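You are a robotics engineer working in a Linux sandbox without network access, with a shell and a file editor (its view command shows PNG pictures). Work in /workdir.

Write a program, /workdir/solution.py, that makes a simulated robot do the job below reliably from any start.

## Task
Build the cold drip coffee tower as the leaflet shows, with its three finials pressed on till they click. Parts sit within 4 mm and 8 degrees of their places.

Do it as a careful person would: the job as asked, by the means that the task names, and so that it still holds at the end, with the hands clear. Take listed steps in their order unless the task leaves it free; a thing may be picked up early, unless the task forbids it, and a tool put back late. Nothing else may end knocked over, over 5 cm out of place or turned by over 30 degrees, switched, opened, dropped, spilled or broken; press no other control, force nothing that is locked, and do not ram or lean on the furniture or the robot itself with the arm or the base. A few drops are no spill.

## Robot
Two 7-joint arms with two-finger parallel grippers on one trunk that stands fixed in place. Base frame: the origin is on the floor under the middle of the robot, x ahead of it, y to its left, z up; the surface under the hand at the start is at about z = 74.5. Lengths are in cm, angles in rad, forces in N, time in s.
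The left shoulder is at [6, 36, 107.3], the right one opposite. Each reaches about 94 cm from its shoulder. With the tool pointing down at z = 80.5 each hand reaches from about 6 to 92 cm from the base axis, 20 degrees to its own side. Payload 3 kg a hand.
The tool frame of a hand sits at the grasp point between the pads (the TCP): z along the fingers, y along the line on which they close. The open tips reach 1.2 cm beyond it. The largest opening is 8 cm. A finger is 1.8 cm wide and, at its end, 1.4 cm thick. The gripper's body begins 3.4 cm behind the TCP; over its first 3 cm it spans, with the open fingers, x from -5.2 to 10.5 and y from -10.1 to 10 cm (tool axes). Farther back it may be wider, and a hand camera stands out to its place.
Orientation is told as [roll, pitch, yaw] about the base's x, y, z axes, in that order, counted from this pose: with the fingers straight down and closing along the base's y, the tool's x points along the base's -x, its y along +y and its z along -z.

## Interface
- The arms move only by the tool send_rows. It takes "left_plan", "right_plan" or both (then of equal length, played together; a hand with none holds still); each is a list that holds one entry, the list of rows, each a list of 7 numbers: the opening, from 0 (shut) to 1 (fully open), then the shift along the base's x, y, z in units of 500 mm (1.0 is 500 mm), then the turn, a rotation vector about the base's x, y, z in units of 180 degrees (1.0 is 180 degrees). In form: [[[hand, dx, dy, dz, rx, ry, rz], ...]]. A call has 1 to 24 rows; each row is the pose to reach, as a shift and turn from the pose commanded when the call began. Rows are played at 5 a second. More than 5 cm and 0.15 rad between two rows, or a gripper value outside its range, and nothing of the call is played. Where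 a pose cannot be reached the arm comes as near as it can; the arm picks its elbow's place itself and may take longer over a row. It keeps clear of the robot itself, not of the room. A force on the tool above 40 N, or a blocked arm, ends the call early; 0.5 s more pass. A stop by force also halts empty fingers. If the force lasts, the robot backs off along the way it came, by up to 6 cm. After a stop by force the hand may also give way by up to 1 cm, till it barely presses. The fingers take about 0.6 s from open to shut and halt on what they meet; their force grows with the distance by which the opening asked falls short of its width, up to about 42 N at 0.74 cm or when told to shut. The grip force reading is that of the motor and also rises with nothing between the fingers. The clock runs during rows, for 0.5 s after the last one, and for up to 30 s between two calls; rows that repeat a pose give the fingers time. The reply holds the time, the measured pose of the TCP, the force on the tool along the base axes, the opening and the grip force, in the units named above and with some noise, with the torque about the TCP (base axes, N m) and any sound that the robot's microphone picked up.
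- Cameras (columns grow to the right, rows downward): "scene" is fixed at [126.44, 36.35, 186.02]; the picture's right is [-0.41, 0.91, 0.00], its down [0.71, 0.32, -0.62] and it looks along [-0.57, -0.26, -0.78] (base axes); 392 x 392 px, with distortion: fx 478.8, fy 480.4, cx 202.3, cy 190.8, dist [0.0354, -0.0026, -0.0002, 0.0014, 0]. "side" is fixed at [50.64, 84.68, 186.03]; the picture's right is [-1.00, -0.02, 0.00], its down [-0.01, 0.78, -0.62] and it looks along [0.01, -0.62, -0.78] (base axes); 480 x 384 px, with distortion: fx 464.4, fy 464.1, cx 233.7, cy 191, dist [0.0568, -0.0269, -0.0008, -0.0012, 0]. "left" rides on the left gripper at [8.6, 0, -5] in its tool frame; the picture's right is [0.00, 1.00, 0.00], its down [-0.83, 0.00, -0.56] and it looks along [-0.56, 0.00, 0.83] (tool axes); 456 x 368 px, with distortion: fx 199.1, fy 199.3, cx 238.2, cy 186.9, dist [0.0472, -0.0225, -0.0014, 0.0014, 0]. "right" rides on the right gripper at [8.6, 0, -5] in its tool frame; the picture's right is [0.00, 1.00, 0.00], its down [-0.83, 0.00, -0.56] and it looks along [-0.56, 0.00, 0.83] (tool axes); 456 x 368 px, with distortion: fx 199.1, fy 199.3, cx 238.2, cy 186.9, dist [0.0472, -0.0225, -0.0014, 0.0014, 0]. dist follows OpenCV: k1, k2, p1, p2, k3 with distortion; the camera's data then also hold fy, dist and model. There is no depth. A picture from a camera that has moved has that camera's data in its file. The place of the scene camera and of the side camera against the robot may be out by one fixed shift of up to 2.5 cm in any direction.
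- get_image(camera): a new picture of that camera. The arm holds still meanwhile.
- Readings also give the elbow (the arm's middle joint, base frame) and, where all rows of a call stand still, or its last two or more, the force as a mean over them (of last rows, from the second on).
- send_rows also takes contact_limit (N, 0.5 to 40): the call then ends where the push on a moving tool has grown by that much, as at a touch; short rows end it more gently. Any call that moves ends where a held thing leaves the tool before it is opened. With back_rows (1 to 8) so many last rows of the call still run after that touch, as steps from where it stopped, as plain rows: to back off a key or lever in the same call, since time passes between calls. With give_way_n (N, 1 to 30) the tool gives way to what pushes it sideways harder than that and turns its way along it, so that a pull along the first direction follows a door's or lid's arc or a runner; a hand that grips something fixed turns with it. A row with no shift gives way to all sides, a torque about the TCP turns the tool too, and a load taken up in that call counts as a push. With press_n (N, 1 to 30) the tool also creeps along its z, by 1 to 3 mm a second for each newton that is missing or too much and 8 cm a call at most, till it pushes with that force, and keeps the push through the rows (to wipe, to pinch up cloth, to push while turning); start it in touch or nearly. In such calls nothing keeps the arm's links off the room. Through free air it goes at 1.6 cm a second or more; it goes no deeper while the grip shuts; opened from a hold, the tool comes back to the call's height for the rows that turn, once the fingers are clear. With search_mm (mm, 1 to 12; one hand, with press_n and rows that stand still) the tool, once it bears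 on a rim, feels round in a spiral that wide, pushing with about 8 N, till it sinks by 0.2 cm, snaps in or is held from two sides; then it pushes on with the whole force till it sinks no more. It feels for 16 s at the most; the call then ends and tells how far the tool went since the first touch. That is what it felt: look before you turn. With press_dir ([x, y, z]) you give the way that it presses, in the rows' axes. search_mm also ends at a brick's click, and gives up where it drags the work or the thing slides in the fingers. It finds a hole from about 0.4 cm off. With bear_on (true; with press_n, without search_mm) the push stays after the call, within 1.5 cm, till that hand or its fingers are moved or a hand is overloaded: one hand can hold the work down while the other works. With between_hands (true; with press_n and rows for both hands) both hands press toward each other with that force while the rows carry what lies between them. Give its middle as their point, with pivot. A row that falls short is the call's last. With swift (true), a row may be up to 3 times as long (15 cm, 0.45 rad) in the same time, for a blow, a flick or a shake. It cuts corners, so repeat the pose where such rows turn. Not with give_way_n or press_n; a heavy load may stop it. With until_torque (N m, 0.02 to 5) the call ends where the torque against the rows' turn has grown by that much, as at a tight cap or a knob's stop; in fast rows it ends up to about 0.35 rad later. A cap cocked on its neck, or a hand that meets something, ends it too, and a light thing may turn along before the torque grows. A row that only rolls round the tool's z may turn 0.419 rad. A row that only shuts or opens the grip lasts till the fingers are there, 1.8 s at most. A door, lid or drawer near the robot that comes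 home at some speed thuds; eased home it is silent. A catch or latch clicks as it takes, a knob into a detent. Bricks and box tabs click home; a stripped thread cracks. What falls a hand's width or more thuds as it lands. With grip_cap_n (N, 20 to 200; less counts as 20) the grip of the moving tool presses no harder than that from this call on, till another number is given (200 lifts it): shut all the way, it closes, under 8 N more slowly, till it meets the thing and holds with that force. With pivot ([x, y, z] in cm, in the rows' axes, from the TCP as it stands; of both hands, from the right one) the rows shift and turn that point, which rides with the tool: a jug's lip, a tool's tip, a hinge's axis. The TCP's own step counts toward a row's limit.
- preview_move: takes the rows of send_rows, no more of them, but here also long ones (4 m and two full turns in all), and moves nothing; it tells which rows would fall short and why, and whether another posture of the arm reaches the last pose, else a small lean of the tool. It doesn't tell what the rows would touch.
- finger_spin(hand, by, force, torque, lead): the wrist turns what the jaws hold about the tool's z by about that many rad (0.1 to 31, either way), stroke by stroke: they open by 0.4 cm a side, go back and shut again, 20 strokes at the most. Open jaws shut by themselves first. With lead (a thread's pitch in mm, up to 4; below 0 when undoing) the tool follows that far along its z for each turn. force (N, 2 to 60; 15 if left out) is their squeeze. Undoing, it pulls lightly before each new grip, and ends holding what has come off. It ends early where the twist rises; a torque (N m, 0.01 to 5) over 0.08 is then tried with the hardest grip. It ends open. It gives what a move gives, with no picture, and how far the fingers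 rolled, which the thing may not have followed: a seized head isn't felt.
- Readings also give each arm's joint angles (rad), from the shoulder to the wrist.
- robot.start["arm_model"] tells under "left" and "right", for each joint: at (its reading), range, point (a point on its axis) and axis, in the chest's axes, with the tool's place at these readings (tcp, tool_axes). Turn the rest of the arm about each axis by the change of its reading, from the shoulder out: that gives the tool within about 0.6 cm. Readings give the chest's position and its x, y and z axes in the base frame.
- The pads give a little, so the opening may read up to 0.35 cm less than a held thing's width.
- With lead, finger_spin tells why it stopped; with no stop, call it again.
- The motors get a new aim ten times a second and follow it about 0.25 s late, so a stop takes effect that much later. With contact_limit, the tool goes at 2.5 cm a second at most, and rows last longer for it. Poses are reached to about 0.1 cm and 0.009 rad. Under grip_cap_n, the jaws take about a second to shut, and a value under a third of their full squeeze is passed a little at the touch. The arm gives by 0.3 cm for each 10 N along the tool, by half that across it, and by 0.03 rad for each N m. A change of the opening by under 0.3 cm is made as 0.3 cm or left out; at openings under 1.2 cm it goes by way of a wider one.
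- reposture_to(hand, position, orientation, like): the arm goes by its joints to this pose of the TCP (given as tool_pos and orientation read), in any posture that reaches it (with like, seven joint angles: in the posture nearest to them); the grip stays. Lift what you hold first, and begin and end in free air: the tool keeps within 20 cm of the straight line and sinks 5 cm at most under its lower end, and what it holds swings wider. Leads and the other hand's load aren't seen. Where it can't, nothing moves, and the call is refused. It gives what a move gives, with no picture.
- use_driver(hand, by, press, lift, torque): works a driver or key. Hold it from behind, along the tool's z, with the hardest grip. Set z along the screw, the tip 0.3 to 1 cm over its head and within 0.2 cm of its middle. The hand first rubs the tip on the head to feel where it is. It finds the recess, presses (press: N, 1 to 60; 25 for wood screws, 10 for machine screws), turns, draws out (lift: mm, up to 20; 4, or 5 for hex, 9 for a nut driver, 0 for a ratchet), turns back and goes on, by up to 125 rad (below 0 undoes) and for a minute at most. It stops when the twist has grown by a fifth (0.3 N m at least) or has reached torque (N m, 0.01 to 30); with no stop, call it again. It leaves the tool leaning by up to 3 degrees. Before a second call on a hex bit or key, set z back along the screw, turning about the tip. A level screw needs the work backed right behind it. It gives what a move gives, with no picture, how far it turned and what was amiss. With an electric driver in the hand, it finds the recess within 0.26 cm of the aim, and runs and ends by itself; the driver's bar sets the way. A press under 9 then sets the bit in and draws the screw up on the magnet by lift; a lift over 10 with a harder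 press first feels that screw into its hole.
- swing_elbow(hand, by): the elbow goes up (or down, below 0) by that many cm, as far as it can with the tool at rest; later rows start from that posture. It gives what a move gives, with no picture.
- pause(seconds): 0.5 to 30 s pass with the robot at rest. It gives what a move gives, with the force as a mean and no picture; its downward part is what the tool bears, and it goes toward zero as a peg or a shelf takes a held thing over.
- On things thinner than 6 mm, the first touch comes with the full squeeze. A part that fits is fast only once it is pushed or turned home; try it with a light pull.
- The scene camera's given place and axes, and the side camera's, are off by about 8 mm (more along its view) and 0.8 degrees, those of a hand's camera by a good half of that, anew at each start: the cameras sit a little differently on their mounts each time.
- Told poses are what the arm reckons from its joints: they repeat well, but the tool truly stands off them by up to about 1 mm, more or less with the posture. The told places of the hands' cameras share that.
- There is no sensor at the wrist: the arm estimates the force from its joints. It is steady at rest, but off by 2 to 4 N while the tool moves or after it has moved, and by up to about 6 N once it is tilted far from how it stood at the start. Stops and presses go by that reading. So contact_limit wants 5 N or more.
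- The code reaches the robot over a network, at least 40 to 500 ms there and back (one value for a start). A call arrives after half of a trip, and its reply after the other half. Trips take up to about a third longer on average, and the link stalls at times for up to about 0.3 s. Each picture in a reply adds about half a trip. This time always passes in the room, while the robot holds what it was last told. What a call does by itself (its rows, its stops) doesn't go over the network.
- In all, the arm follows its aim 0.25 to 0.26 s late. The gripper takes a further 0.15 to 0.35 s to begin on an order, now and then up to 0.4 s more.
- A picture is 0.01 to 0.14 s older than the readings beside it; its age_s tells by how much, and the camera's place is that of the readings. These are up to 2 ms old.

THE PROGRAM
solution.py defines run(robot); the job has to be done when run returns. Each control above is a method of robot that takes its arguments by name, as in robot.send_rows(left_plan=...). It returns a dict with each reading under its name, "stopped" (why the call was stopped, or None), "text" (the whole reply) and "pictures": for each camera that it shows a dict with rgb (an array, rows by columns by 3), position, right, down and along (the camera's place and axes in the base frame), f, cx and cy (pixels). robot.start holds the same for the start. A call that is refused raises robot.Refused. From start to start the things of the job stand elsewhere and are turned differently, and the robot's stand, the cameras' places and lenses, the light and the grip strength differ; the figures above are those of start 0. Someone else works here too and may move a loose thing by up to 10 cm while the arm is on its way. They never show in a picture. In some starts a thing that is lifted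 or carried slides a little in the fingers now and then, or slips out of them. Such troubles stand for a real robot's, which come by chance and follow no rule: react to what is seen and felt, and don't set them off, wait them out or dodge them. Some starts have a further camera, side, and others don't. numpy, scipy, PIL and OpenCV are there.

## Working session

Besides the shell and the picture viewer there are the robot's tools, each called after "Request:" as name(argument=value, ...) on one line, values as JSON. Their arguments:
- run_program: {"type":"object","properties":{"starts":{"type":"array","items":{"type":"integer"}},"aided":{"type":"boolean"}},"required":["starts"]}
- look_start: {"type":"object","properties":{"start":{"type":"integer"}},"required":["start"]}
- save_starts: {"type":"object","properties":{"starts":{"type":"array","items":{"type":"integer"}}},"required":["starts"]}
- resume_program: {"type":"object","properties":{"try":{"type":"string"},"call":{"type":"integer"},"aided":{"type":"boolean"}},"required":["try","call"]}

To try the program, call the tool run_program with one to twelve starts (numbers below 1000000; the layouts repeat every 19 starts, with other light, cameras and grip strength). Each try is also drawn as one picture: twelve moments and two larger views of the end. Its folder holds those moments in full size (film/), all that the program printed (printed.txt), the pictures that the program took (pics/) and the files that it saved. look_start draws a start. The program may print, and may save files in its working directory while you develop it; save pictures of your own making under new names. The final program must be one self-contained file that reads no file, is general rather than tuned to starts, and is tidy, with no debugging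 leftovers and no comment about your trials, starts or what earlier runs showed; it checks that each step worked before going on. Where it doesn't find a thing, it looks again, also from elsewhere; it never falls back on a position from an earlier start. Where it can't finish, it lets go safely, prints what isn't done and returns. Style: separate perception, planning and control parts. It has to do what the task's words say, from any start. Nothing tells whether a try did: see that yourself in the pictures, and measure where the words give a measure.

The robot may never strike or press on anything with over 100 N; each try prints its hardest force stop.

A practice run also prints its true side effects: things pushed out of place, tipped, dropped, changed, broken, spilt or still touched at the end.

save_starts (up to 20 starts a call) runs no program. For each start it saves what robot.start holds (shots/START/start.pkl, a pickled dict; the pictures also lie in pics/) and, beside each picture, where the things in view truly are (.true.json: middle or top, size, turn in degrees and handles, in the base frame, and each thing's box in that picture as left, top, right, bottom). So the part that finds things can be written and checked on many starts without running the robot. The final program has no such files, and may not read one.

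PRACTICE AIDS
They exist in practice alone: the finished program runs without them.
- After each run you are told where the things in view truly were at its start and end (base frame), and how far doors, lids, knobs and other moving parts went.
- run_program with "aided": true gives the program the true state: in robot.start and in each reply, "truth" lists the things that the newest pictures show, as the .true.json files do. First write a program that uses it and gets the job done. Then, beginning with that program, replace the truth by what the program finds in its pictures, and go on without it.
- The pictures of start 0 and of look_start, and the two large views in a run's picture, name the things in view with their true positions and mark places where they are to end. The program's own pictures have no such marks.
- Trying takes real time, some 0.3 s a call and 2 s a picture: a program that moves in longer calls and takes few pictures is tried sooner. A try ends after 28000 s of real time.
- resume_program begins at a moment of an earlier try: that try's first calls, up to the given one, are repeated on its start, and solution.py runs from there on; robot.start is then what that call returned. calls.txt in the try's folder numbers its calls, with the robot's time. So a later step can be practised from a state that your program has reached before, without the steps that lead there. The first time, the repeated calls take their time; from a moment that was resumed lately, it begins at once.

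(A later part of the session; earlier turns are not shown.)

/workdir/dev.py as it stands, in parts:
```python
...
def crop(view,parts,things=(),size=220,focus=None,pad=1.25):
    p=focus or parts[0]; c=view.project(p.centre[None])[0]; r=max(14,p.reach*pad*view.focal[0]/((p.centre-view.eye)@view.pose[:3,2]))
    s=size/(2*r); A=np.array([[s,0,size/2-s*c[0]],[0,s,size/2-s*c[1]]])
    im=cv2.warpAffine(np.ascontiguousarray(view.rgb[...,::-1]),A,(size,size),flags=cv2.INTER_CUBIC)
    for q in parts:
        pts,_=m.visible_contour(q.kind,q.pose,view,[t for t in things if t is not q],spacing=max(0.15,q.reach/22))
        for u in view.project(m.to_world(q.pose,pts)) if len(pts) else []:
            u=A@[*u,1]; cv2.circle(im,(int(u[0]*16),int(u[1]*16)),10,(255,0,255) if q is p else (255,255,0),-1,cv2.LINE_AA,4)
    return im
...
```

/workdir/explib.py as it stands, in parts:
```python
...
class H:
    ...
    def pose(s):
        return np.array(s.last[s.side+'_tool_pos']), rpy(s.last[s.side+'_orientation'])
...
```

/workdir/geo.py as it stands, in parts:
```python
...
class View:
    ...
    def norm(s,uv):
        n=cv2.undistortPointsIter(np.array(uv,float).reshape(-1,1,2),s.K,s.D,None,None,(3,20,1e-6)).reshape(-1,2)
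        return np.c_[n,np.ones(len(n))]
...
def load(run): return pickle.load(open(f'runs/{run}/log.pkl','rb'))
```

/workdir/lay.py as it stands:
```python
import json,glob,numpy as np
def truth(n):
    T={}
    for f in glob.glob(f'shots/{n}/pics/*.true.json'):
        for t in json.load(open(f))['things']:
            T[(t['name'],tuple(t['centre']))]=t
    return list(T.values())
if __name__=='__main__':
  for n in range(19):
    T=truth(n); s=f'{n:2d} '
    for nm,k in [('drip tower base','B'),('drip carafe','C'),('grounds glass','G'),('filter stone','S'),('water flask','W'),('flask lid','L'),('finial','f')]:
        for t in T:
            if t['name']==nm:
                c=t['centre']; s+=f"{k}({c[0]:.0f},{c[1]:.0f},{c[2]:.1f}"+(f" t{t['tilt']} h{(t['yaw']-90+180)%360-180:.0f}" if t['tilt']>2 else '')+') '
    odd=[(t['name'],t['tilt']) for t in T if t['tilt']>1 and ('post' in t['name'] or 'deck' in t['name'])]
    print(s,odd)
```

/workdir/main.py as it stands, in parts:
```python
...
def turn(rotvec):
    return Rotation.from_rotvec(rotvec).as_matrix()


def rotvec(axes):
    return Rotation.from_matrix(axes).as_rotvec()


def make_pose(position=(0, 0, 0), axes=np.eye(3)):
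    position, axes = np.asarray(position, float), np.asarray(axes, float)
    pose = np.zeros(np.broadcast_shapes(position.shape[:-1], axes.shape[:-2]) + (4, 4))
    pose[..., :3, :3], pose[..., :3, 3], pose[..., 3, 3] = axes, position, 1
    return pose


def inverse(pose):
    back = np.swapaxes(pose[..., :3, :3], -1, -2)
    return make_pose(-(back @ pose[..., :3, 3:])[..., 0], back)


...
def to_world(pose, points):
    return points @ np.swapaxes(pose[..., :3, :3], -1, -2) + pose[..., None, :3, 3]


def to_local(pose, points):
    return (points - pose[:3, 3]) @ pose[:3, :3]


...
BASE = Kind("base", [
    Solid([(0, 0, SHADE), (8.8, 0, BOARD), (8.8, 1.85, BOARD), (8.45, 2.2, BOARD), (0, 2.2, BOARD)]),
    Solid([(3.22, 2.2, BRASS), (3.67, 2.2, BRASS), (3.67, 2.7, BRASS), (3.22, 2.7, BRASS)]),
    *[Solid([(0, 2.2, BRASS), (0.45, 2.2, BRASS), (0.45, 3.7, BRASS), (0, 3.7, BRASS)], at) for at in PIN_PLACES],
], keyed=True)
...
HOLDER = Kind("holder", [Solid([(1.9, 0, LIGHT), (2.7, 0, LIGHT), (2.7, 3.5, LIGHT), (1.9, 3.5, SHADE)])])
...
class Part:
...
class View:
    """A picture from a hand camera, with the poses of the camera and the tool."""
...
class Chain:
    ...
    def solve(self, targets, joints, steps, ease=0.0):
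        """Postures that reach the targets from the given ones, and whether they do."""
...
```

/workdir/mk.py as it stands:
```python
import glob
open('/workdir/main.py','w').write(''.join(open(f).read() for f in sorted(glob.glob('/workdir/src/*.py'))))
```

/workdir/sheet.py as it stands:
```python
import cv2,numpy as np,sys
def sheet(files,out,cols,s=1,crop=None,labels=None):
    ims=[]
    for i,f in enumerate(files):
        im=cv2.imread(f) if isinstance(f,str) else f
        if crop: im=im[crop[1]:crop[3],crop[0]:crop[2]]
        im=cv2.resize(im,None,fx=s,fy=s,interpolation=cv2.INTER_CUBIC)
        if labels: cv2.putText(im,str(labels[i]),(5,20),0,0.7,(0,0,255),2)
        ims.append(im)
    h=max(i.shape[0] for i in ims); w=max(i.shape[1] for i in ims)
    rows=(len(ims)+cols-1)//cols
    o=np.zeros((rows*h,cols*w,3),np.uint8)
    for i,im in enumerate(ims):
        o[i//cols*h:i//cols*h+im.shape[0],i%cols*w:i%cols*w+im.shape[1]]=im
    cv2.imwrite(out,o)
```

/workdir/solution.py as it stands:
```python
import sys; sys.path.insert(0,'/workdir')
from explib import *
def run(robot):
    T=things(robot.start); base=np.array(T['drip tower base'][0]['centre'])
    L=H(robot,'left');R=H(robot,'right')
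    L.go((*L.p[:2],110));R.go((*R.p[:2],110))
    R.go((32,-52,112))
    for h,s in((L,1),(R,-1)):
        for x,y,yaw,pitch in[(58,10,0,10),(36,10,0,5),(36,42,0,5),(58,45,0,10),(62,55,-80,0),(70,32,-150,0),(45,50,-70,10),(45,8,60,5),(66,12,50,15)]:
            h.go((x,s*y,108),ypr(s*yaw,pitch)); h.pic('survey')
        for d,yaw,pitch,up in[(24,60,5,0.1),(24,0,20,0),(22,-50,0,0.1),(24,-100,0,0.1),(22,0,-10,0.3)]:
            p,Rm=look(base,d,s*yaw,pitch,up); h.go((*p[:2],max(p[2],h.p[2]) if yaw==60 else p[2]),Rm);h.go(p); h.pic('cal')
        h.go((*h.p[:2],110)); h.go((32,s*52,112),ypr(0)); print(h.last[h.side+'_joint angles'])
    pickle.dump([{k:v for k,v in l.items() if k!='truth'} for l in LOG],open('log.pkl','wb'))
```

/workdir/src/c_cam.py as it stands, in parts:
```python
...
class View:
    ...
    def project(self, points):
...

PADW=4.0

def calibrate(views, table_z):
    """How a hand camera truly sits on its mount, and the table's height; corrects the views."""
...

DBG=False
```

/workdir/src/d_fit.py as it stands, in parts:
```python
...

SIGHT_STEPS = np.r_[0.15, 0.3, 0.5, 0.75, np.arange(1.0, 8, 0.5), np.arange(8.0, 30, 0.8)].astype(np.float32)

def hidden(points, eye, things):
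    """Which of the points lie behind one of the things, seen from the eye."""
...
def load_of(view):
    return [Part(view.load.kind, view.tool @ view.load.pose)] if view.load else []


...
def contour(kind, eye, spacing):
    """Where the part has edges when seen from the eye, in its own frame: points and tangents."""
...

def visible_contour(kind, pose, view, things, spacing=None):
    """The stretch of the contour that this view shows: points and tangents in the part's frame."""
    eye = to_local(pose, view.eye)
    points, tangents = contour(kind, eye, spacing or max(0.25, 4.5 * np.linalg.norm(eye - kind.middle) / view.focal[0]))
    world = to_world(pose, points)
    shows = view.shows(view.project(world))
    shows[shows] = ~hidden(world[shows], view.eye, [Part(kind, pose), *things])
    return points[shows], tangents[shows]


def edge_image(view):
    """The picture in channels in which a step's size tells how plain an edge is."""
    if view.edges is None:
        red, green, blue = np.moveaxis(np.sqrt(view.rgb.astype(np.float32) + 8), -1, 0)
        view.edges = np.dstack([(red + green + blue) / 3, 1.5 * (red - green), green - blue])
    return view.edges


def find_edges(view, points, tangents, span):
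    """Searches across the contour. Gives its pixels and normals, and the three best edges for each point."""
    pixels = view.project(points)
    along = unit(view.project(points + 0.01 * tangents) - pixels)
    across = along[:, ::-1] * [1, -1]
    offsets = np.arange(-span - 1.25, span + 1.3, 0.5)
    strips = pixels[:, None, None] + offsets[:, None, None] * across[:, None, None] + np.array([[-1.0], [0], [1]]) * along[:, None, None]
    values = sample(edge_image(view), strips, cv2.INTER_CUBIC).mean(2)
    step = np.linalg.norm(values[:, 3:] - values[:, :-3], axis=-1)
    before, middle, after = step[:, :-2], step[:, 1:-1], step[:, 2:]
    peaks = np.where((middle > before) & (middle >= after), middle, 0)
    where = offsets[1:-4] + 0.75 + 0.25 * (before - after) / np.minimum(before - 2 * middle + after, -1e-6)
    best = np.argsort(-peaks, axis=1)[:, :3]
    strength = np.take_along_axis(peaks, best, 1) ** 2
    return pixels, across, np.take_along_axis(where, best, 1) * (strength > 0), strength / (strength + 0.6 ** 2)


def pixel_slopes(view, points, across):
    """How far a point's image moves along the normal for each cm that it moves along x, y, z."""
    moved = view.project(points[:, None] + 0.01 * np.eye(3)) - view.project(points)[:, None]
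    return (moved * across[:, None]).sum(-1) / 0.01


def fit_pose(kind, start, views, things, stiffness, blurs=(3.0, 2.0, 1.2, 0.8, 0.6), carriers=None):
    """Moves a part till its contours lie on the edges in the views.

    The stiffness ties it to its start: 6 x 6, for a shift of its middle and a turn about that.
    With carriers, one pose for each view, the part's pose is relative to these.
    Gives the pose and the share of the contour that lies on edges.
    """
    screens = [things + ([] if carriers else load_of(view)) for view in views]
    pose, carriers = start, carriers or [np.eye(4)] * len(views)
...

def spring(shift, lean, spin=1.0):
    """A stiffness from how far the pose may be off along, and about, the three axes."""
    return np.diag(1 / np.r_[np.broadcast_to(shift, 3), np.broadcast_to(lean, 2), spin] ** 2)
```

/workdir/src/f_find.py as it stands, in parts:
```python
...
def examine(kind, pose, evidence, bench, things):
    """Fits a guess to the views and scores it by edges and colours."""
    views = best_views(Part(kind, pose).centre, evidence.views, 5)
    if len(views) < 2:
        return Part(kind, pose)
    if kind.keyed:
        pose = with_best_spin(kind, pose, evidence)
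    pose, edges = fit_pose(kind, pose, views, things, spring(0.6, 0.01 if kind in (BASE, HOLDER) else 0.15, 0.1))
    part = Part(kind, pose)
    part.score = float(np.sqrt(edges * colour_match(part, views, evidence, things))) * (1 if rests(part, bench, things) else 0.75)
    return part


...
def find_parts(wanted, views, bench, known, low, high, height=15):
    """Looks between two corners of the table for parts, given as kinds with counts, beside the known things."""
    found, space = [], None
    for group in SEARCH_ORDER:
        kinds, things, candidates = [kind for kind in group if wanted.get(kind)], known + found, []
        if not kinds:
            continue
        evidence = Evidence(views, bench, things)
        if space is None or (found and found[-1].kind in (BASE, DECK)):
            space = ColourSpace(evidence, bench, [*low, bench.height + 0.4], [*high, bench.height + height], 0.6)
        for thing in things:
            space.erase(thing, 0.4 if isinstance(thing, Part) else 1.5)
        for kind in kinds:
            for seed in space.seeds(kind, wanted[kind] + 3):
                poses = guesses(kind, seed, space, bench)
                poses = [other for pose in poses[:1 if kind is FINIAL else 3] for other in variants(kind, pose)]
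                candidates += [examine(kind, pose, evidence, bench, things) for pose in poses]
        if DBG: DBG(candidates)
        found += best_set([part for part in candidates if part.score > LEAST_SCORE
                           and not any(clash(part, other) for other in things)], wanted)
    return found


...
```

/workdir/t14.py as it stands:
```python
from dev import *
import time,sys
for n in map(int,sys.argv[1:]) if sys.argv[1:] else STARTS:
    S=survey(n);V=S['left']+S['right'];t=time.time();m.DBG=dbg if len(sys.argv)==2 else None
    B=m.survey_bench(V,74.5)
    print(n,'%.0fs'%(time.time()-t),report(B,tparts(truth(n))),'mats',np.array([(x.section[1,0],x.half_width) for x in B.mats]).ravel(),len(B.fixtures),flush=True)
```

```bash
cd /workdir && python - <<'E'
from sheet import sheet
import pickle
ims=[];lab=[]
for n in (3,8,9,15):
    L=pickle.load(open(f'runs/009_start{n}/log.pkl','rb'))
    S=[l for l in L if l['tag']=='survey']
    for i in (0,3,9,12):
        ims.append(S[i]['pic']['rgb'][...,::-1].copy());lab.append(f'{n}:{i}')
sheet(ims,'v/a.png',4,1.0,None,lab)
E
cat runs/007_start4/solution.py | head -90; cat runs/007_start4/printed.txt | cut -c1-200 | tail -32
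```

```text
import sys; sys.path.insert(0,'/workdir')
from explib import *
def run(robot):
    T=things(robot.start)
    b=T['drip tower base'][0]; base=np.array(b['centre'][:2]); 
    ang=[np.radians(b['yaw']+90+120*k) for k in range(3)]
    pins=[base+6.2*np.array([np.cos(a),np.sin(a)]) for a in ang]
    L=H(robot,'left');R=H(robot,'right')
    R.go((45,-40,108))
    u=lambda a:np.array([np.cos(np.radians(a)),np.sin(np.radians(a))])
    def truth(name):
        r=L.pic('x',cam='scene'); print('   TRUTH',name,[(t['centre'],t['yaw'],t['tilt']) for t in things(r).get(name,[])])
    def move(h,name,c,zg,op,dst,zd,over,hi,yaw=0,yaw2=0,cap=200,rel=True):
        print('==',name);h.open=op
        h.go((*h.p[:2],max(hi,h.p[2])));h.go((c[0],c[1],hi),ypr(yaw)); h.go((c[0],c[1],zg)); h.pic(name+' pre'); h.grip(0,grip_cap_n=cap);h.show('grip'); h.go((c[0],c[1],hi)); h.pic(name+' held')
        h.go((*dst,hi),ypr(yaw2)); h.go((*dst,zd+over)); h.pic(name+' over'); h.go((*dst,zd-0.8),contact_limit=6); print('want',zd)
        if h.p[2]>zd+0.6 and ('post' in name or 'deck' in name): press(h,12,search_mm=5)
        h.pic(name+' in')
        if rel: h.grip(op); h.go((*h.p[:2],hi)); truth(name)
    move(L,'drip carafe',T['drip carafe'][0]['centre'],80.1,1,base,81.3,2.5,97)
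    for k,t in enumerate(sorted(T['short tower post'],key=lambda t:t['centre'][1])):
        move(L,'short tower post',t['centre'],85.4,0.5,pins[k],86.6,2.2,101)
    def deck(h,d,z,hi):
        c=np.array(d['centre'][:2]); g=d['yaw']+90+60+120*np.arange(-3,3); g=g[np.argmin(abs(g-90))]
        dy=(b['yaw']-d['yaw']+60)%120-60
        move(h,'tower deck',c+4.8*u(g),77.3,0.9,base+4.8*u(g+dy),z,3,hi,g-90,g+dy-90)
    deck(L,max(T['tower deck'],key=lambda t:t['centre'][1]),87.8,100)
    move(L,'grounds glass',T['grounds glass'][0]['centre'],83.0,1,base,92.7,4,103)
    move(L,'filter stone',T['filter stone'][0]['centre'],82.0,0.5,base,94.9,7,106)
    L.go((45,40,110),ypr(0))
    for k,t in enumerate(sorted(T['long tower post'],key=lambda t:-t['centre'][1])):
        move(R,'long tower post',t['centre'],87.0,0.5,pins[k],99.5,2.2,114)
    deck(R,min(T['tower deck'],key=lambda t:t['centre'][1]),100.8,110)
    for k,t in enumerate(T['finial'][:2]):
        move(R,'finial',t['centre'],76.85,0.45,pins[k],102.35,1.6,108,rel=False)
        if k==0:
            press(R,28,rows=10); R.pic('pressed'); R.grip(0.45); R.go((*R.p[:2],108)); truth('finial')
        else:
            R.grip(0.45); R.go((*R.p[:2],108)); truth('finial'); R.grip(0); R.go((*R.p[:2],102),contact_limit=6); press(R,28,rows=10); R.go((*R.p[:2],108)); truth('finial')
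    move(R,'water flask',T['water flask'][0]['centre'],84.8,1,base,107,5,116)
    move(R,'flask lid',T['flask lid'][0]['centre'],78.1,0.5,base,110.7,2,116)
    R.go((45,-30,116))
    for y,z in((-20,84),(-20,95),(-20,106)):
        p,Rm=campose((base[0]-12,base[1]-17,z+8),(12,17,-8),(0,0,1)); R.go(p,Rm); R.pic('tower')
    R.go((45,-30,112),ypr(0)); L.go((50,25,115),ypr(0))
    for dy in (0,90):
        L.go((50,30,112),ypr(dy));
        for z in (108,122):
            p,Rm=campose((42,-8,z),(8,38,4 if z<110 else -3),(0,0,1)); R.go(p,Rm); R.pic('hand')
    print(robot.preview_move(right_plan=[[[1,0.2,0,0,0,0,0],[1,1.5,0,0,0,0,0.2],[1,0,0,0,0,0,0.9]]]))
    save()
r  st stopped in row 1 (right hand): the force on the tool changed by as much as  [52.32, 8.59, 102.45] [-0.004, 0.0, -0.003] cmd [ 52.38   8.61 101.55] F [-2.0, 0.8, 4.1] gap 1.89 38.3 t 257.6 
  >> []
want 102.35
r press st - [52.48, 8.66, 102.18] [0.003, -0.011, -0.003] cmd [ 52.32   8.59 102.45] F [-2.3, -0.7, 27.0] gap 1.86 37.9 t 260.7 
  >> []
  >> []
   TRUTH finial [([52.4, 8.7, 102.2], 104.0, 0), ([56.2, -15.1, 76.5], -2.0, 0)]
== finial
r grip st - [56.37, -15.31, 76.87] [-0.005, -0.001, 0.0] cmd [ 56.4  -15.3   76.85] F [0.3, 0.4, 1.4] gap 1.92 38.0 t 272.7 
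r  st stopped in row 1 (right hand): the force on the tool changed by as much as  [58.27, -0.36, 102.49] [-0.004, -0.001, 0.002] cmd [ 58.22  -0.39 101.55] F [-0.5, -1.1, 2.6] gap 1.92 38.2 t 280.9 
  >> []
want 102.35
   TRUTH finial [([52.4, 8.6, 102.2], 104.0, 0), ([58.2, -0.3, 102.2], -3.0, 0)]
r  st stopped in row 2 (right hand): the force on the tool changed by as much as  [58.28, -0.34, 104.41] [-0.004, -0.001, 0.002] cmd [ 58.27  -0.36 102.  ] F [-0.2, -0.1, 1.9] gap 0.0 29.6 t 288.2 
  >> []
r press st - [58.4, -0.35, 104.27] [0.0, -0.014, 0.002] cmd [ 58.28  -0.34 104.41] F [-0.9, -0.5, 28.8] gap 0.0 29.5 t 290.9 
  >> ['heard: snap']
  >> []
   TRUTH finial [([52.4, 8.7, 102.2], 104.0, 0), ([58.3, -0.4, 102.1], -2.0, 0)]
== water flask
r grip st - [77.51, -29.61, 84.85] [-0.002, -0.002, 0.003] cmd [ 77.5 -29.6  84.8] F [0.2, 1.1, 1.2] gap 5.91 37.8 t 301.6 
r  st stopped in row 2 (right hand): the force on the tool changed by as much as  [57.96, 5.82, 107.35] [0.003, -0.003, 0.002] cmd [ 57.9   5.8 106.2] F [-1.0, 0.2, 1.4] gap 5.91 38.2 t 312.2 
  >> []
want 107
   TRUTH water flask [([57.9, 5.9, 102.9], 100.0, 0)]
== flask lid
r grip st - [63.98, -12.22, 78.11] [-0.005, 0.002, 0.004] cmd [ 64.  -12.2  78.1] F [-1.9, 1.4, 0.9] gap 1.67 37.8 t 324.1 
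r  st stopped in row 2 (right hand): the force on the tool changed by as much as  [57.84, 5.8, 110.57] [-0.002, 0.002, 0.002] cmd [ 57.9   5.8 109.9] F [-0.7, 1.3, 2.6] gap 1.67 37.7 t 333.0 
  >> []
want 110.7
   TRUTH flask lid [([57.9, 6.0, 109.5], -132.0, 0)]
{'stopped': None, 'text': 'right hand would fall short: row 2, 3 (row 2: the arm is stretched; short by 41.9 cm and 0.401 rad; no clear posture reaches the last pose from here; it does with the tool t
```

View /workdir/v/a.png

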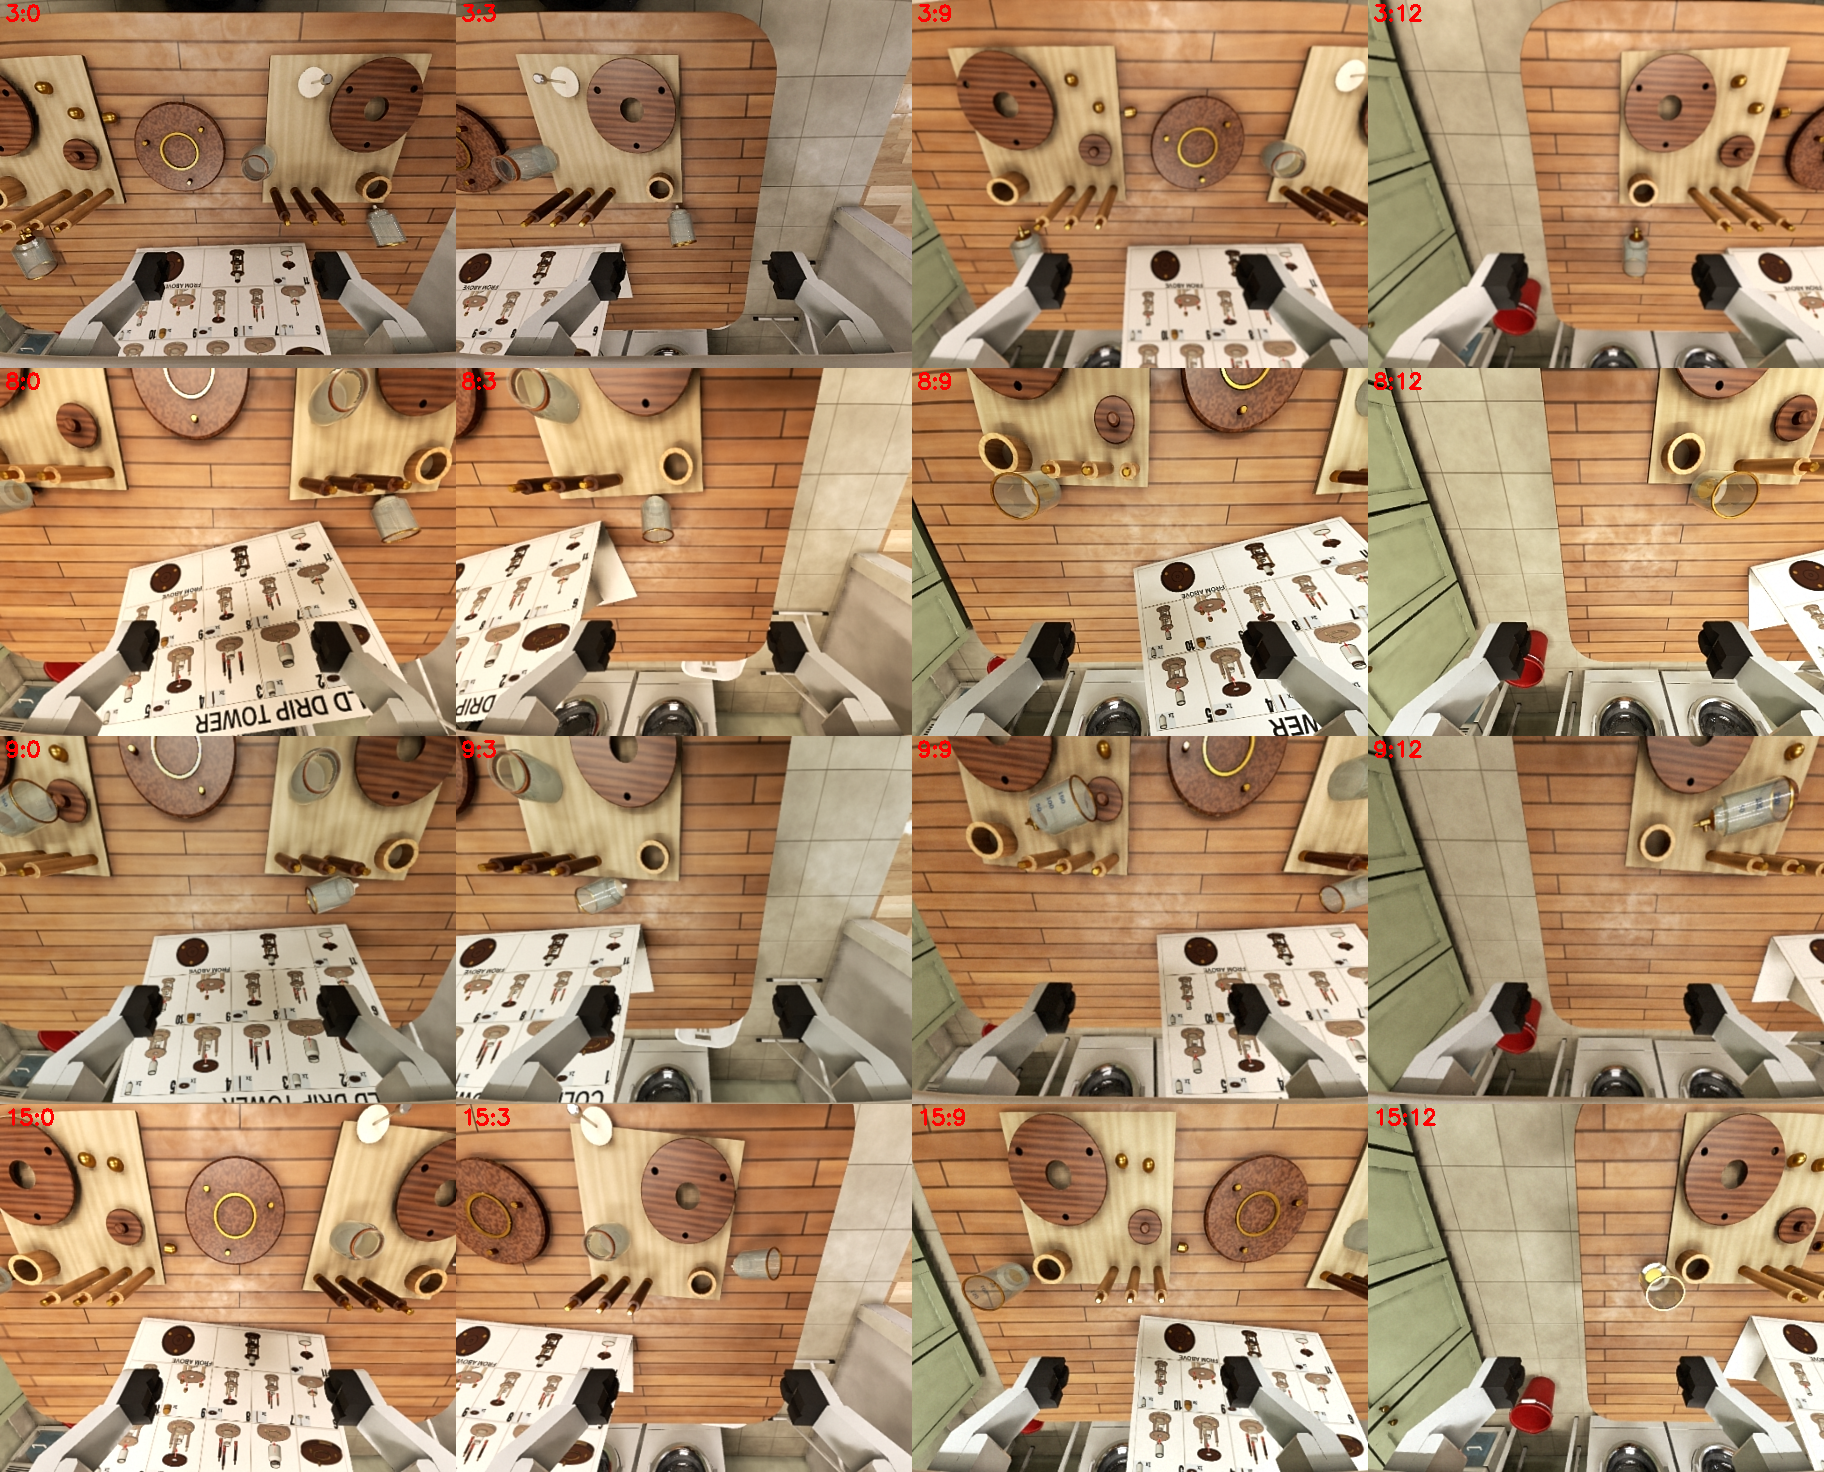

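```bash
cd /workdir && cat > t16.py <<'E'
from dev import *
from scipy.spatial.transform import Rotation as Rot
np.set_printoptions(precision=3)
for n in (3,8):
    L=pickle.load(open(f'runs/009_start{n}/log.pkl','rb'))
    for l in L[::2]:
        v=m.View(l['pic']);s=l['side'];r=l['read']
        P=m.make_pose(r[s+'_tool_pos'],Rot.from_euler('xyz',r[s+'_orientation']).as_matrix()@m.TOOL_DOWN)
        d=m.inverse(P)@v.tool
        print(n,s[0],'tool',d[:3,3],'world',v.tool[:3,3]-P[:3,3],m.rotvec(d[:3,:3]),'cmd',P[:3,3]-l['cmd'][0],m.rotvec(P[:3,:3]@l['cmd'][1].T))
print(L[0]['read'].keys(), L[0]['pic'].keys()); print({k:v for k,v in L[0]['pic'].items() if k!='rgb'})
S=pickle.load(open('shots/3/start.pkl','rb'));print(S.keys());print(S['arm_model']['right'])
E
python t16.py; cat t15.py | head -40
```

```text
3 l tool [-0.094  0.2   -0.159] world [0.12  0.2   0.141] [-0.002 -0.001  0.001] cmd [-0.01  0.03 -0.09] [-0.     0.001  0.002]
3 l tool [-0.075  0.177 -0.045] world [0.078 0.177 0.038] [-0.003  0.     0.   ] cmd [-0.1   0.   -0.07] [-0.002 -0.001  0.002]
3 l tool [ 0.151  0.027 -0.018] world [0.001 0.153 0.018] [-0.001  0.001 -0.002] cmd [ 0.    0.   -0.06] [-0.001  0.005 -0.002]
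3 l tool [ 0.105  0.09  -0.002] world [0.049 0.127 0.021] [-0.001  0.001 -0.   ] cmd [-0.01  0.01 -0.04] [ 0.  0. -0.]
3 l tool [-0.154  0.119 -0.059] world [0.014 0.202 0.017] [-0.001 -0.001  0.   ] cmd [-0.01 -0.01 -0.03] [ 0.003 -0.002  0.   ]
3 l tool [-0.025  0.176 -0.027] world [0.032 0.176 0.017] [-0.    -0.001 -0.   ] cmd [-0.017  0.01  -0.038] [ 0.002 -0.002 -0.001]
3 l tool [ 0.119 -0.003 -0.024] world [0.018 0.118 0.024] [ 0.     0.002 -0.001] cmd [-0.004  0.058  0.005] [-0.002 -0.002 -0.002]
3 r tool [ 0.069 -0.04  -0.002] world [-0.067 -0.04   0.014] [-0.002 -0.001 -0.   ] cmd [-0.02  0.06 -0.04] [-0.004  0.     0.001]
3 r tool [ 0.039  0.005 -0.012] world [-0.038  0.005  0.016] [-0.    -0.    -0.001] cmd [-0.08 -0.02 -0.05] [ 0.002  0.002 -0.   ]
3 r tool [ 0.064  0.059 -0.029] world [-0.069 -0.052  0.03 ] [ 0.    -0.003 -0.001] cmd [0.   0.01 0.01] [-0.003  0.006 -0.001]
3 r tool [ 0.024  0.047 -0.013] world [-0.052 -0.003  0.017] [-0.001 -0.001 -0.002] cmd [-0.02 -0.03 -0.01] [ 0.001 -0.    -0.002]
3 r tool [ 0.003 -0.034  0.039] world [-0.035 -0.012 -0.037] [-0.002 -0.     0.   ] cmd [ 0.02 -0.03  0.04] [-0.002  0.003  0.001]
3 r tool [ 0.024 -0.007  0.02 ] world [-0.029 -0.007 -0.011] [-0.     0.    -0.001] cmd [-0.017 -0.06   0.002] [-0.    -0.    -0.004]
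3 r tool [ 0.013  0.035 -0.01 ] world [-0.032 -0.019  0.01 ] [-0.001 -0.002  0.001] cmd [-0.014 -0.018  0.025] [-0.003 -0.002 -0.003]
8 l tool [-0.148  0.07  -0.238] world [0.187 0.07  0.209] [ 0.002 -0.002 -0.001] cmd [-0.05 -0.03 -0.1 ] [ 0.002  0.001 -0.   ]
8 l tool [-0.105  0.052 -0.111] world [0.114 0.052 0.101] [-0.001 -0.001 -0.002] cmd [-0.04  0.    0.  ] [-0.    -0.003 -0.002]
8 l tool [ 0.03   0.098 -0.136] world [0.091 0.046 0.135] [ 0.    -0.003 -0.001] cmd [ 0.02 -0.01  0.  ] [0.001 0.003 0.   ]
8 l tool [ 0.044  0.127 -0.119] world [0.111 0.065 0.125] [ 0.001 -0.001  0.   ] cmd [-0.04  0.04  0.  ] [-0.004  0.001  0.   ]
8 l tool [-0.092 -0.026 -0.085] world [0.091 0.069 0.058] [ 0.001 -0.001 -0.   ] cmd [0.04 0.03 0.  ] [-0.001 -0.001 -0.001]
8 l tool [-0.055  0.049 -0.142] world [0.1   0.05  0.115] [ 0.001 -0.    -0.   ] cmd [0.013 0.07  0.022] [-0.002 -0.002  0.001]
8 l tool [ 0.105  0.094 -0.111] world [0.111 0.087 0.111] [-0.001 -0.    -0.   ] cmd [-0.004 -0.032  0.015] [-0.002  0.002  0.001]
8 r tool [ 0.013 -0.036 -0.009] world [-0.011 -0.036  0.011] [ 0.001 -0.002 -0.001] cmd [-0.04  0.06 -0.06] [0. 0. 0.]
8 r tool [ 0.021  0.013 -0.005] world [-0.02   0.013  0.006] [ 0.002 -0.001 -0.001] cmd [-0.04 -0.01 -0.06] [-0.002  0.002 -0.004]
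8 r tool [ 0.024  0.02  -0.004] world [-0.024 -0.02   0.004] [0.001 0.001 0.   ] cmd [0.02 0.05 0.02] [-0.002 -0.003 -0.   ]
8 r tool [-0.026  0.016  0.054] world [-0.009  0.02  -0.058] [ 0.    -0.     0.001] cmd [-0.05  0.    0.  ] [-0.002 -0.001  0.001]
8 r tool [ 0.036 -0.02   0.001] world [-0.038  0.015  0.008] [ 0.    -0.002 -0.001] cmd [-0.03  0.01 -0.04] [ 0.     0.    -0.003]
8 r tool [ 0.049 -0.001  0.002] world [-0.046 -0.001  0.015] [ 0.002 -0.001  0.   ] cmd [ 0.003 -0.02   0.002] [ 0.002  0.003 -0.001]
8 r tool [-0.006 -0.001  0.007] world [ 0.     0.006 -0.007] [-0.001  0.002 -0.001] cmd [-0.044  0.002 -0.005] [ 0.003 -0.004 -0.002]
dict_keys(['stopped', 'time_s', 'left_tool_pos', 'left_orientation', 'left_force', 'left_ft_torque', 'left_finger_gap', 'left_gripper_force', 'left_joint angles', 'left_elbow', 'right_tool_pos', 'right_orientation', 'right_force', 'right_ft_torque', 'right_finger_gap', 'right_gripper_force', 'right_joint angles', 'right_elbow', "left joints allow a turn about the tool's z of", 'chest position', 'chest axes']) dict_keys(['position', 'right', 'down', 'along', 'f', 'cx', 'cy', 'fy', 'dist', 'model', 'age_s', 'rgb'])
{'position': array([ 50.53,  10.03, 114.52]), 'right': array([-0.001,  1.   ,  0.   ]), 'down': array([0.912, 0.001, 0.411]), 'along': array([ 0.411,  0.001, -0.912]), 'f': 199.1, 'cx': 238.2, 'cy': 186.9, 'fy': 199.3, 'dist': array([ 0.047, -0.022, -0.001,  0.001,  0.   ]), 'model': 'radial', 'age_s': 0.029}
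dict_keys(['stopped', 'text', 'time_s', 'left_tool_pos', 'left_orientation', 'left_force', 'left_ft_torque', 'left_finger_gap', 'left_gripper_force', 'left_joint angles', 'left_elbow', 'right_tool_pos', 'right_orientation', 'right_force', 'right_ft_torque', 'right_finger_gap', 'right_gripper_force', 'right_joint angles', 'right_elbow', 'chest position', 'chest axes', 'pictures', 'arm_model'])
{'at': [0.01222, -0.37385, 0.00436, 2.40855, 0.00262, 1.10916, 0.01553], 'range': [[-2.86234, 2.86234], [-1.72788, 1.72788], [-2.86234, 2.86234], [0.10472, 3.03687], [-2.86234, 2.86234], [-0.57596, 3.12414], [-3.64774, 2.07694]], 'point': [[6.0, -36.0, 0.0], [6.0, -36.0, 0.0], [-5.54, -36.14, 29.42], [2.14, -36.01, 32.43], [40.17, -35.41, 22.63], [40.17, -35.41, 22.63], [48.94, -35.27, 11.91]], 'axis': [[0.0, 0.0, 1.0], [-0.0122, 0.9999, 0.0], [-0.3651, -0.0045, 0.9309], [-0.0163, 0.9999, -0.0016], [0.8942, 0.0139, -0.4474], [-0.0152, 0.9999, 0.0007], [-0.0022, 0.0007, -1.0]], 'slides': [False, False, False, False, False, False, False], 'tcp': [48.92, -35.26, 1.91], 'tool_axes': [[-1.0, 0.0004, 0.0022], [0.0004, 1.0, 0.0007], [-0.0022, 0.0007, -1.0]]}
from dev import *
from explib import rpy
import time
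for n in (9,3):
  st=pickle.load(open(f'shots/{n}/start.pkl','rb'));L=pickle.load(open(f'runs/009_start{n}/log.pkl','rb'))
  for s in('left','right'):
    C=m.Chain(st['arm_model'][s],m.make_pose(st['chest position'],np.array(st['chest axes']).T))
    ls=[l for l in L if l['side']==s];Q=np.array([l['read'][s+'_joint angles'] for l in ls]);T=np.array([m.make_pose(*l['cmd']) for l in ls])
    F=C.forward(Q)[2];print('fk',abs(F-T)[:,:3,3].max(),abs(F-T)[:,:3,:3].max())
    t=time.time();q,ok=C.reach(T);print('reach',ok.all(),abs(q-Q).max(0),time.time()-t)
    q=Q[0];E=[];t=time.time()
    for i in range(1,len(T)):
        tr,ok=C.follow(m.path_through(T[i-1],T[i])[None],q);q=tr[0,-1];E.append(q-Q[i])
    print('follow',np.array(E)[:,0],abs(np.array(E)).max(0),time.time()-t)
t=time.time();C.reach(np.tile(T,(40,1,1)));print(time.time()-t)
```

```bash
cd /workdir && cp -r src src_old && python - <<'E'
import re
p='src/d_fit.py'; s=open(p).read()
i=s.index('def fit_pose'); j=s.index('def spring')
s=s[:i]+'''def fit_parts(parts, views, things, stiffness, blurs=COARSE_TO_FINE, carriers=None):
    """Moves parts as one rigid body till their contours lie on the edges in the views.

    The stiffness ties them to where they are: 6 x 6, for a shift of the first one's middle and
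    a turn about that. With carriers, one pose for each view, their poses are relative to these.
    Gives the motion and the share of the contours that lies on edges.
    """
    screens = [things + ([] if carriers else load_of(view)) for view in views]
    carriers, pivot, motion = carriers or [np.eye(4)] * len(views), parts[0].centre, np.eye(4)
    for stage, blur in enumerate(blurs):
        if stage in (0, 2):
            contours = [visible_contour(parts, c @ motion, view, s) for view, c, s in zip(views, carriers, screens)]
        centre, found = to_world(motion, pivot[None])[0], []
        for view, carrier, (points, tangents) in zip(views, carriers, contours):
            if len(points):
                placed = carrier @ motion
                world = to_world(placed, points)
                across, offsets, strengths = find_edges(view, world, tangents @ placed[:3, :3].T, np.ceil(2.5 * blur))
                slopes = pixel_slopes(view, world, across) @ carrier[:3, :3]
                found.append((np.c_[slopes, np.cross(to_world(motion, points) - centre, slopes)], offsets, strengths))
        if not found:
            return np.eye(4), 0.0
        rows, offsets, strengths = map(np.concatenate, zip(*found))
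        drift, change = np.r_[centre - pivot, rotvec(motion[:3, :3])], np.zeros(6)
        for _ in range(4):
            likeness = strengths * np.exp(-0.5 * ((offsets - (rows @ change)[:, None]) / blur) ** 2)
            weights = likeness / (likeness.sum(1, keepdims=True) + 0.15) / max(blur, 0.8) ** 2
            change = np.linalg.solve((rows.T * weights.sum(1)) @ rows + stiffness,
                                     rows.T @ (weights * offsets).sum(1) - stiffness @ drift)
        axes = turn(change[3:]) @ motion[:3, :3]
        motion = make_pose(centre + change[:3] - axes @ pivot, axes)
    return motion, float(likeness.max(1).mean())


'''+s[j:]
i=s.index('def visible_contour'); j=s.index('def edge_image')
s=s[:i]+'''def visible_contour(parts, carrier, view, things):
    """The stretches of the parts' contours that this view shows: points and tangents in the carrier's frame."""
    points, tangents, placed = [], [], [Part(part.kind, carrier @ part.pose) for part in parts]
    for part, there in zip(parts, placed):
        spacing = max(0.2, 4.5 * np.linalg.norm(view.eye - there.centre) / view.focal[0])
        at, along = contour(part.kind, to_local(there.pose, view.eye), spacing)
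        points.append(to_world(part.pose, at))
        tangents.append(along @ part.pose[:3, :3].T)
    points, tangents = np.concatenate(points), np.concatenate(tangents)
    world = to_world(carrier, points)
    shows = view.shows(view.project(world))
    shows[shows] = ~hidden(world[shows], view.eye, placed + things)
    return points[shows], tangents[shows]


'''+s[j:]
s=s.replace('''Gives its pixels and normals, and the three best edges for each point."""''','''Gives its normals in the picture and the three best edges for each point."""''')
s=s.replace("return pixels, across, np.take","return across, np.take")
s=s.replace("SIGHT_STEPS = ","COARSE_TO_FINE, FINE = (3.0, 2.0, 1.2, 0.8, 0.6), (1.2, 0.8, 0.6)  # how far off an edge may be, in pixels\nSIGHT_STEPS = ")
open(p,'w').write(s)
p='src/f_find.py'; s=open(p).read()
s=s.replace('''    pose, edges = fit_pose(kind, pose, views, things, spring(0.6, 0.01 if kind in (BASE, HOLDER) else 0.15, 0.1))
    part = Part(kind, pose)
''','''    motion, edges = fit_parts([Part(kind, pose)], views, things, spring(0.6, 0.01 if kind in (BASE, HOLDER) else 0.15, 0.1))
    part = Part(kind, motion @ pose)
''')
s=s.replace("        if DBG: DBG(candidates)\n","")
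open(p,'w').write(s)
p='src/c_cam.py'; s=open(p).read()
s=s.replace("PADW *","4 *").replace("\nPADW=4.0\n","\n").replace("\nDBG=False\n","\n\n")
s=re.sub(r"        if DBG: .*\n","",s)
open(p,'w').write(s)
p='dev.py'; s=open(p).read()
s=s.replace("pts,_=m.visible_contour(q.kind,q.pose,view,[t for t in things if t is not q],spacing=max(0.15,q.reach/22))","pts,_=m.visible_contour([q],np.eye(4),view,[t for t in things if t is not q])").replace("view.project(m.to_world(q.pose,pts))","view.project(pts)")
open(p,'w').write(s)
E
python mk.py && OMP_NUM_THREADS=1 python t14.py 3 8 9
```

```text
3 15s bae:69/0.3 dek:80 74/0.3 sht:70 66 65 lot:60 57 54 cae:50/0.3/t17 grs:69/0.3/t49 flk:50/t88 fie:70 lid:65/0.3 fil:74/t10 70 68/0.3/t6 hor:48 42  mats [13.73 14.03 14.05 13.65] 3
8 15s bae:72 dek:86 80 sht:58 57 49 lot:71 69 64 cae:50 grs:58/t48 flk:54 fie:69 lid:78 fil:82 77 64/t177 hor:40 37  mats [13.63 14.05 14.04 13.68] 3
9 15s bae:72 dek:78 77 sht:62 55 51 lot:59 56 53 cae:51 grs:61/t91 flk:57/t78 fie:63/t20 lid:66/0.3 fil:76 75/t7 68/t9 hor:51 41  mats [13.65 14.1  13.75 14.16] 3
```

```bash
cd /workdir && python - <<'E'
import pickle
from sheet import sheet
L=pickle.load(open('runs/007_start4/log.pkl','rb'))
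print([(i,l['tag']) for i,l in enumerate(L) if l['tag']!='x'])
idx=[i for i,l in enumerate(L) if l['tag'] in('tower deck held','tower deck pre','finial held','filter stone held','filter stone over','flask lid held')][:9]
sheet([L[i]['pic']['rgb'][...,::-1].copy() for i in idx],'v/a.png',3,1.2,None,[f"{i} {L[i]['tag']}" for i in idx])
E
```

```text
[(0, 'drip carafe pre'), (1, 'drip carafe held'), (2, 'drip carafe over'), (3, 'drip carafe in'), (5, 'short tower post pre'), (6, 'short tower post held'), (7, 'short tower post over'), (8, 'short tower post in'), (10, 'short tower post pre'), (11, 'short tower post held'), (12, 'short tower post over'), (13, 'short tower post in'), (15, 'short tower post pre'), (16, 'short tower post held'), (17, 'short tower post over'), (18, 'short tower post in'), (20, 'tower deck pre'), (21, 'tower deck held'), (22, 'tower deck over'), (23, 'tower deck in'), (25, 'grounds glass pre'), (26, 'grounds glass held'), (27, 'grounds glass over'), (28, 'grounds glass in'), (30, 'filter stone pre'), (31, 'filter stone held'), (32, 'filter stone over'), (33, 'filter stone in'), (35, 'long tower post pre'), (36, 'long tower post held'), (37, 'long tower post over'), (38, 'long tower post in'), (40, 'long tower post pre'), (41, 'long tower post held'), (42, 'long tower post over'), (43, 'long tower post in'), (45, 'long tower post pre'), (46, 'long tower post held'), (47, 'long tower post over'), (48, 'long tower post in'), (50, 'tower deck pre'), (51, 'tower deck held'), (52, 'tower deck over'), (53, 'tower deck in'), (55, 'finial pre'), (56, 'finial held'), (57, 'finial over'), (58, 'finial in'), (59, 'pressed'), (61, 'finial pre'), (62, 'finial held'), (63, 'finial over'), (64, 'finial in'), (67, 'water flask pre'), (68, 'water flask held'), (69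, 'water flask over'), (70, 'water flask in'), (72, 'flask lid pre'), (73, 'flask lid held'), (74, 'flask lid over'), (75, 'flask lid in'), (77, 'tower'), (78, 'tower'), (79, 'tower'), (80, 'hand'), (81, 'hand'), (82, 'hand'), (83, 'hand')]
```

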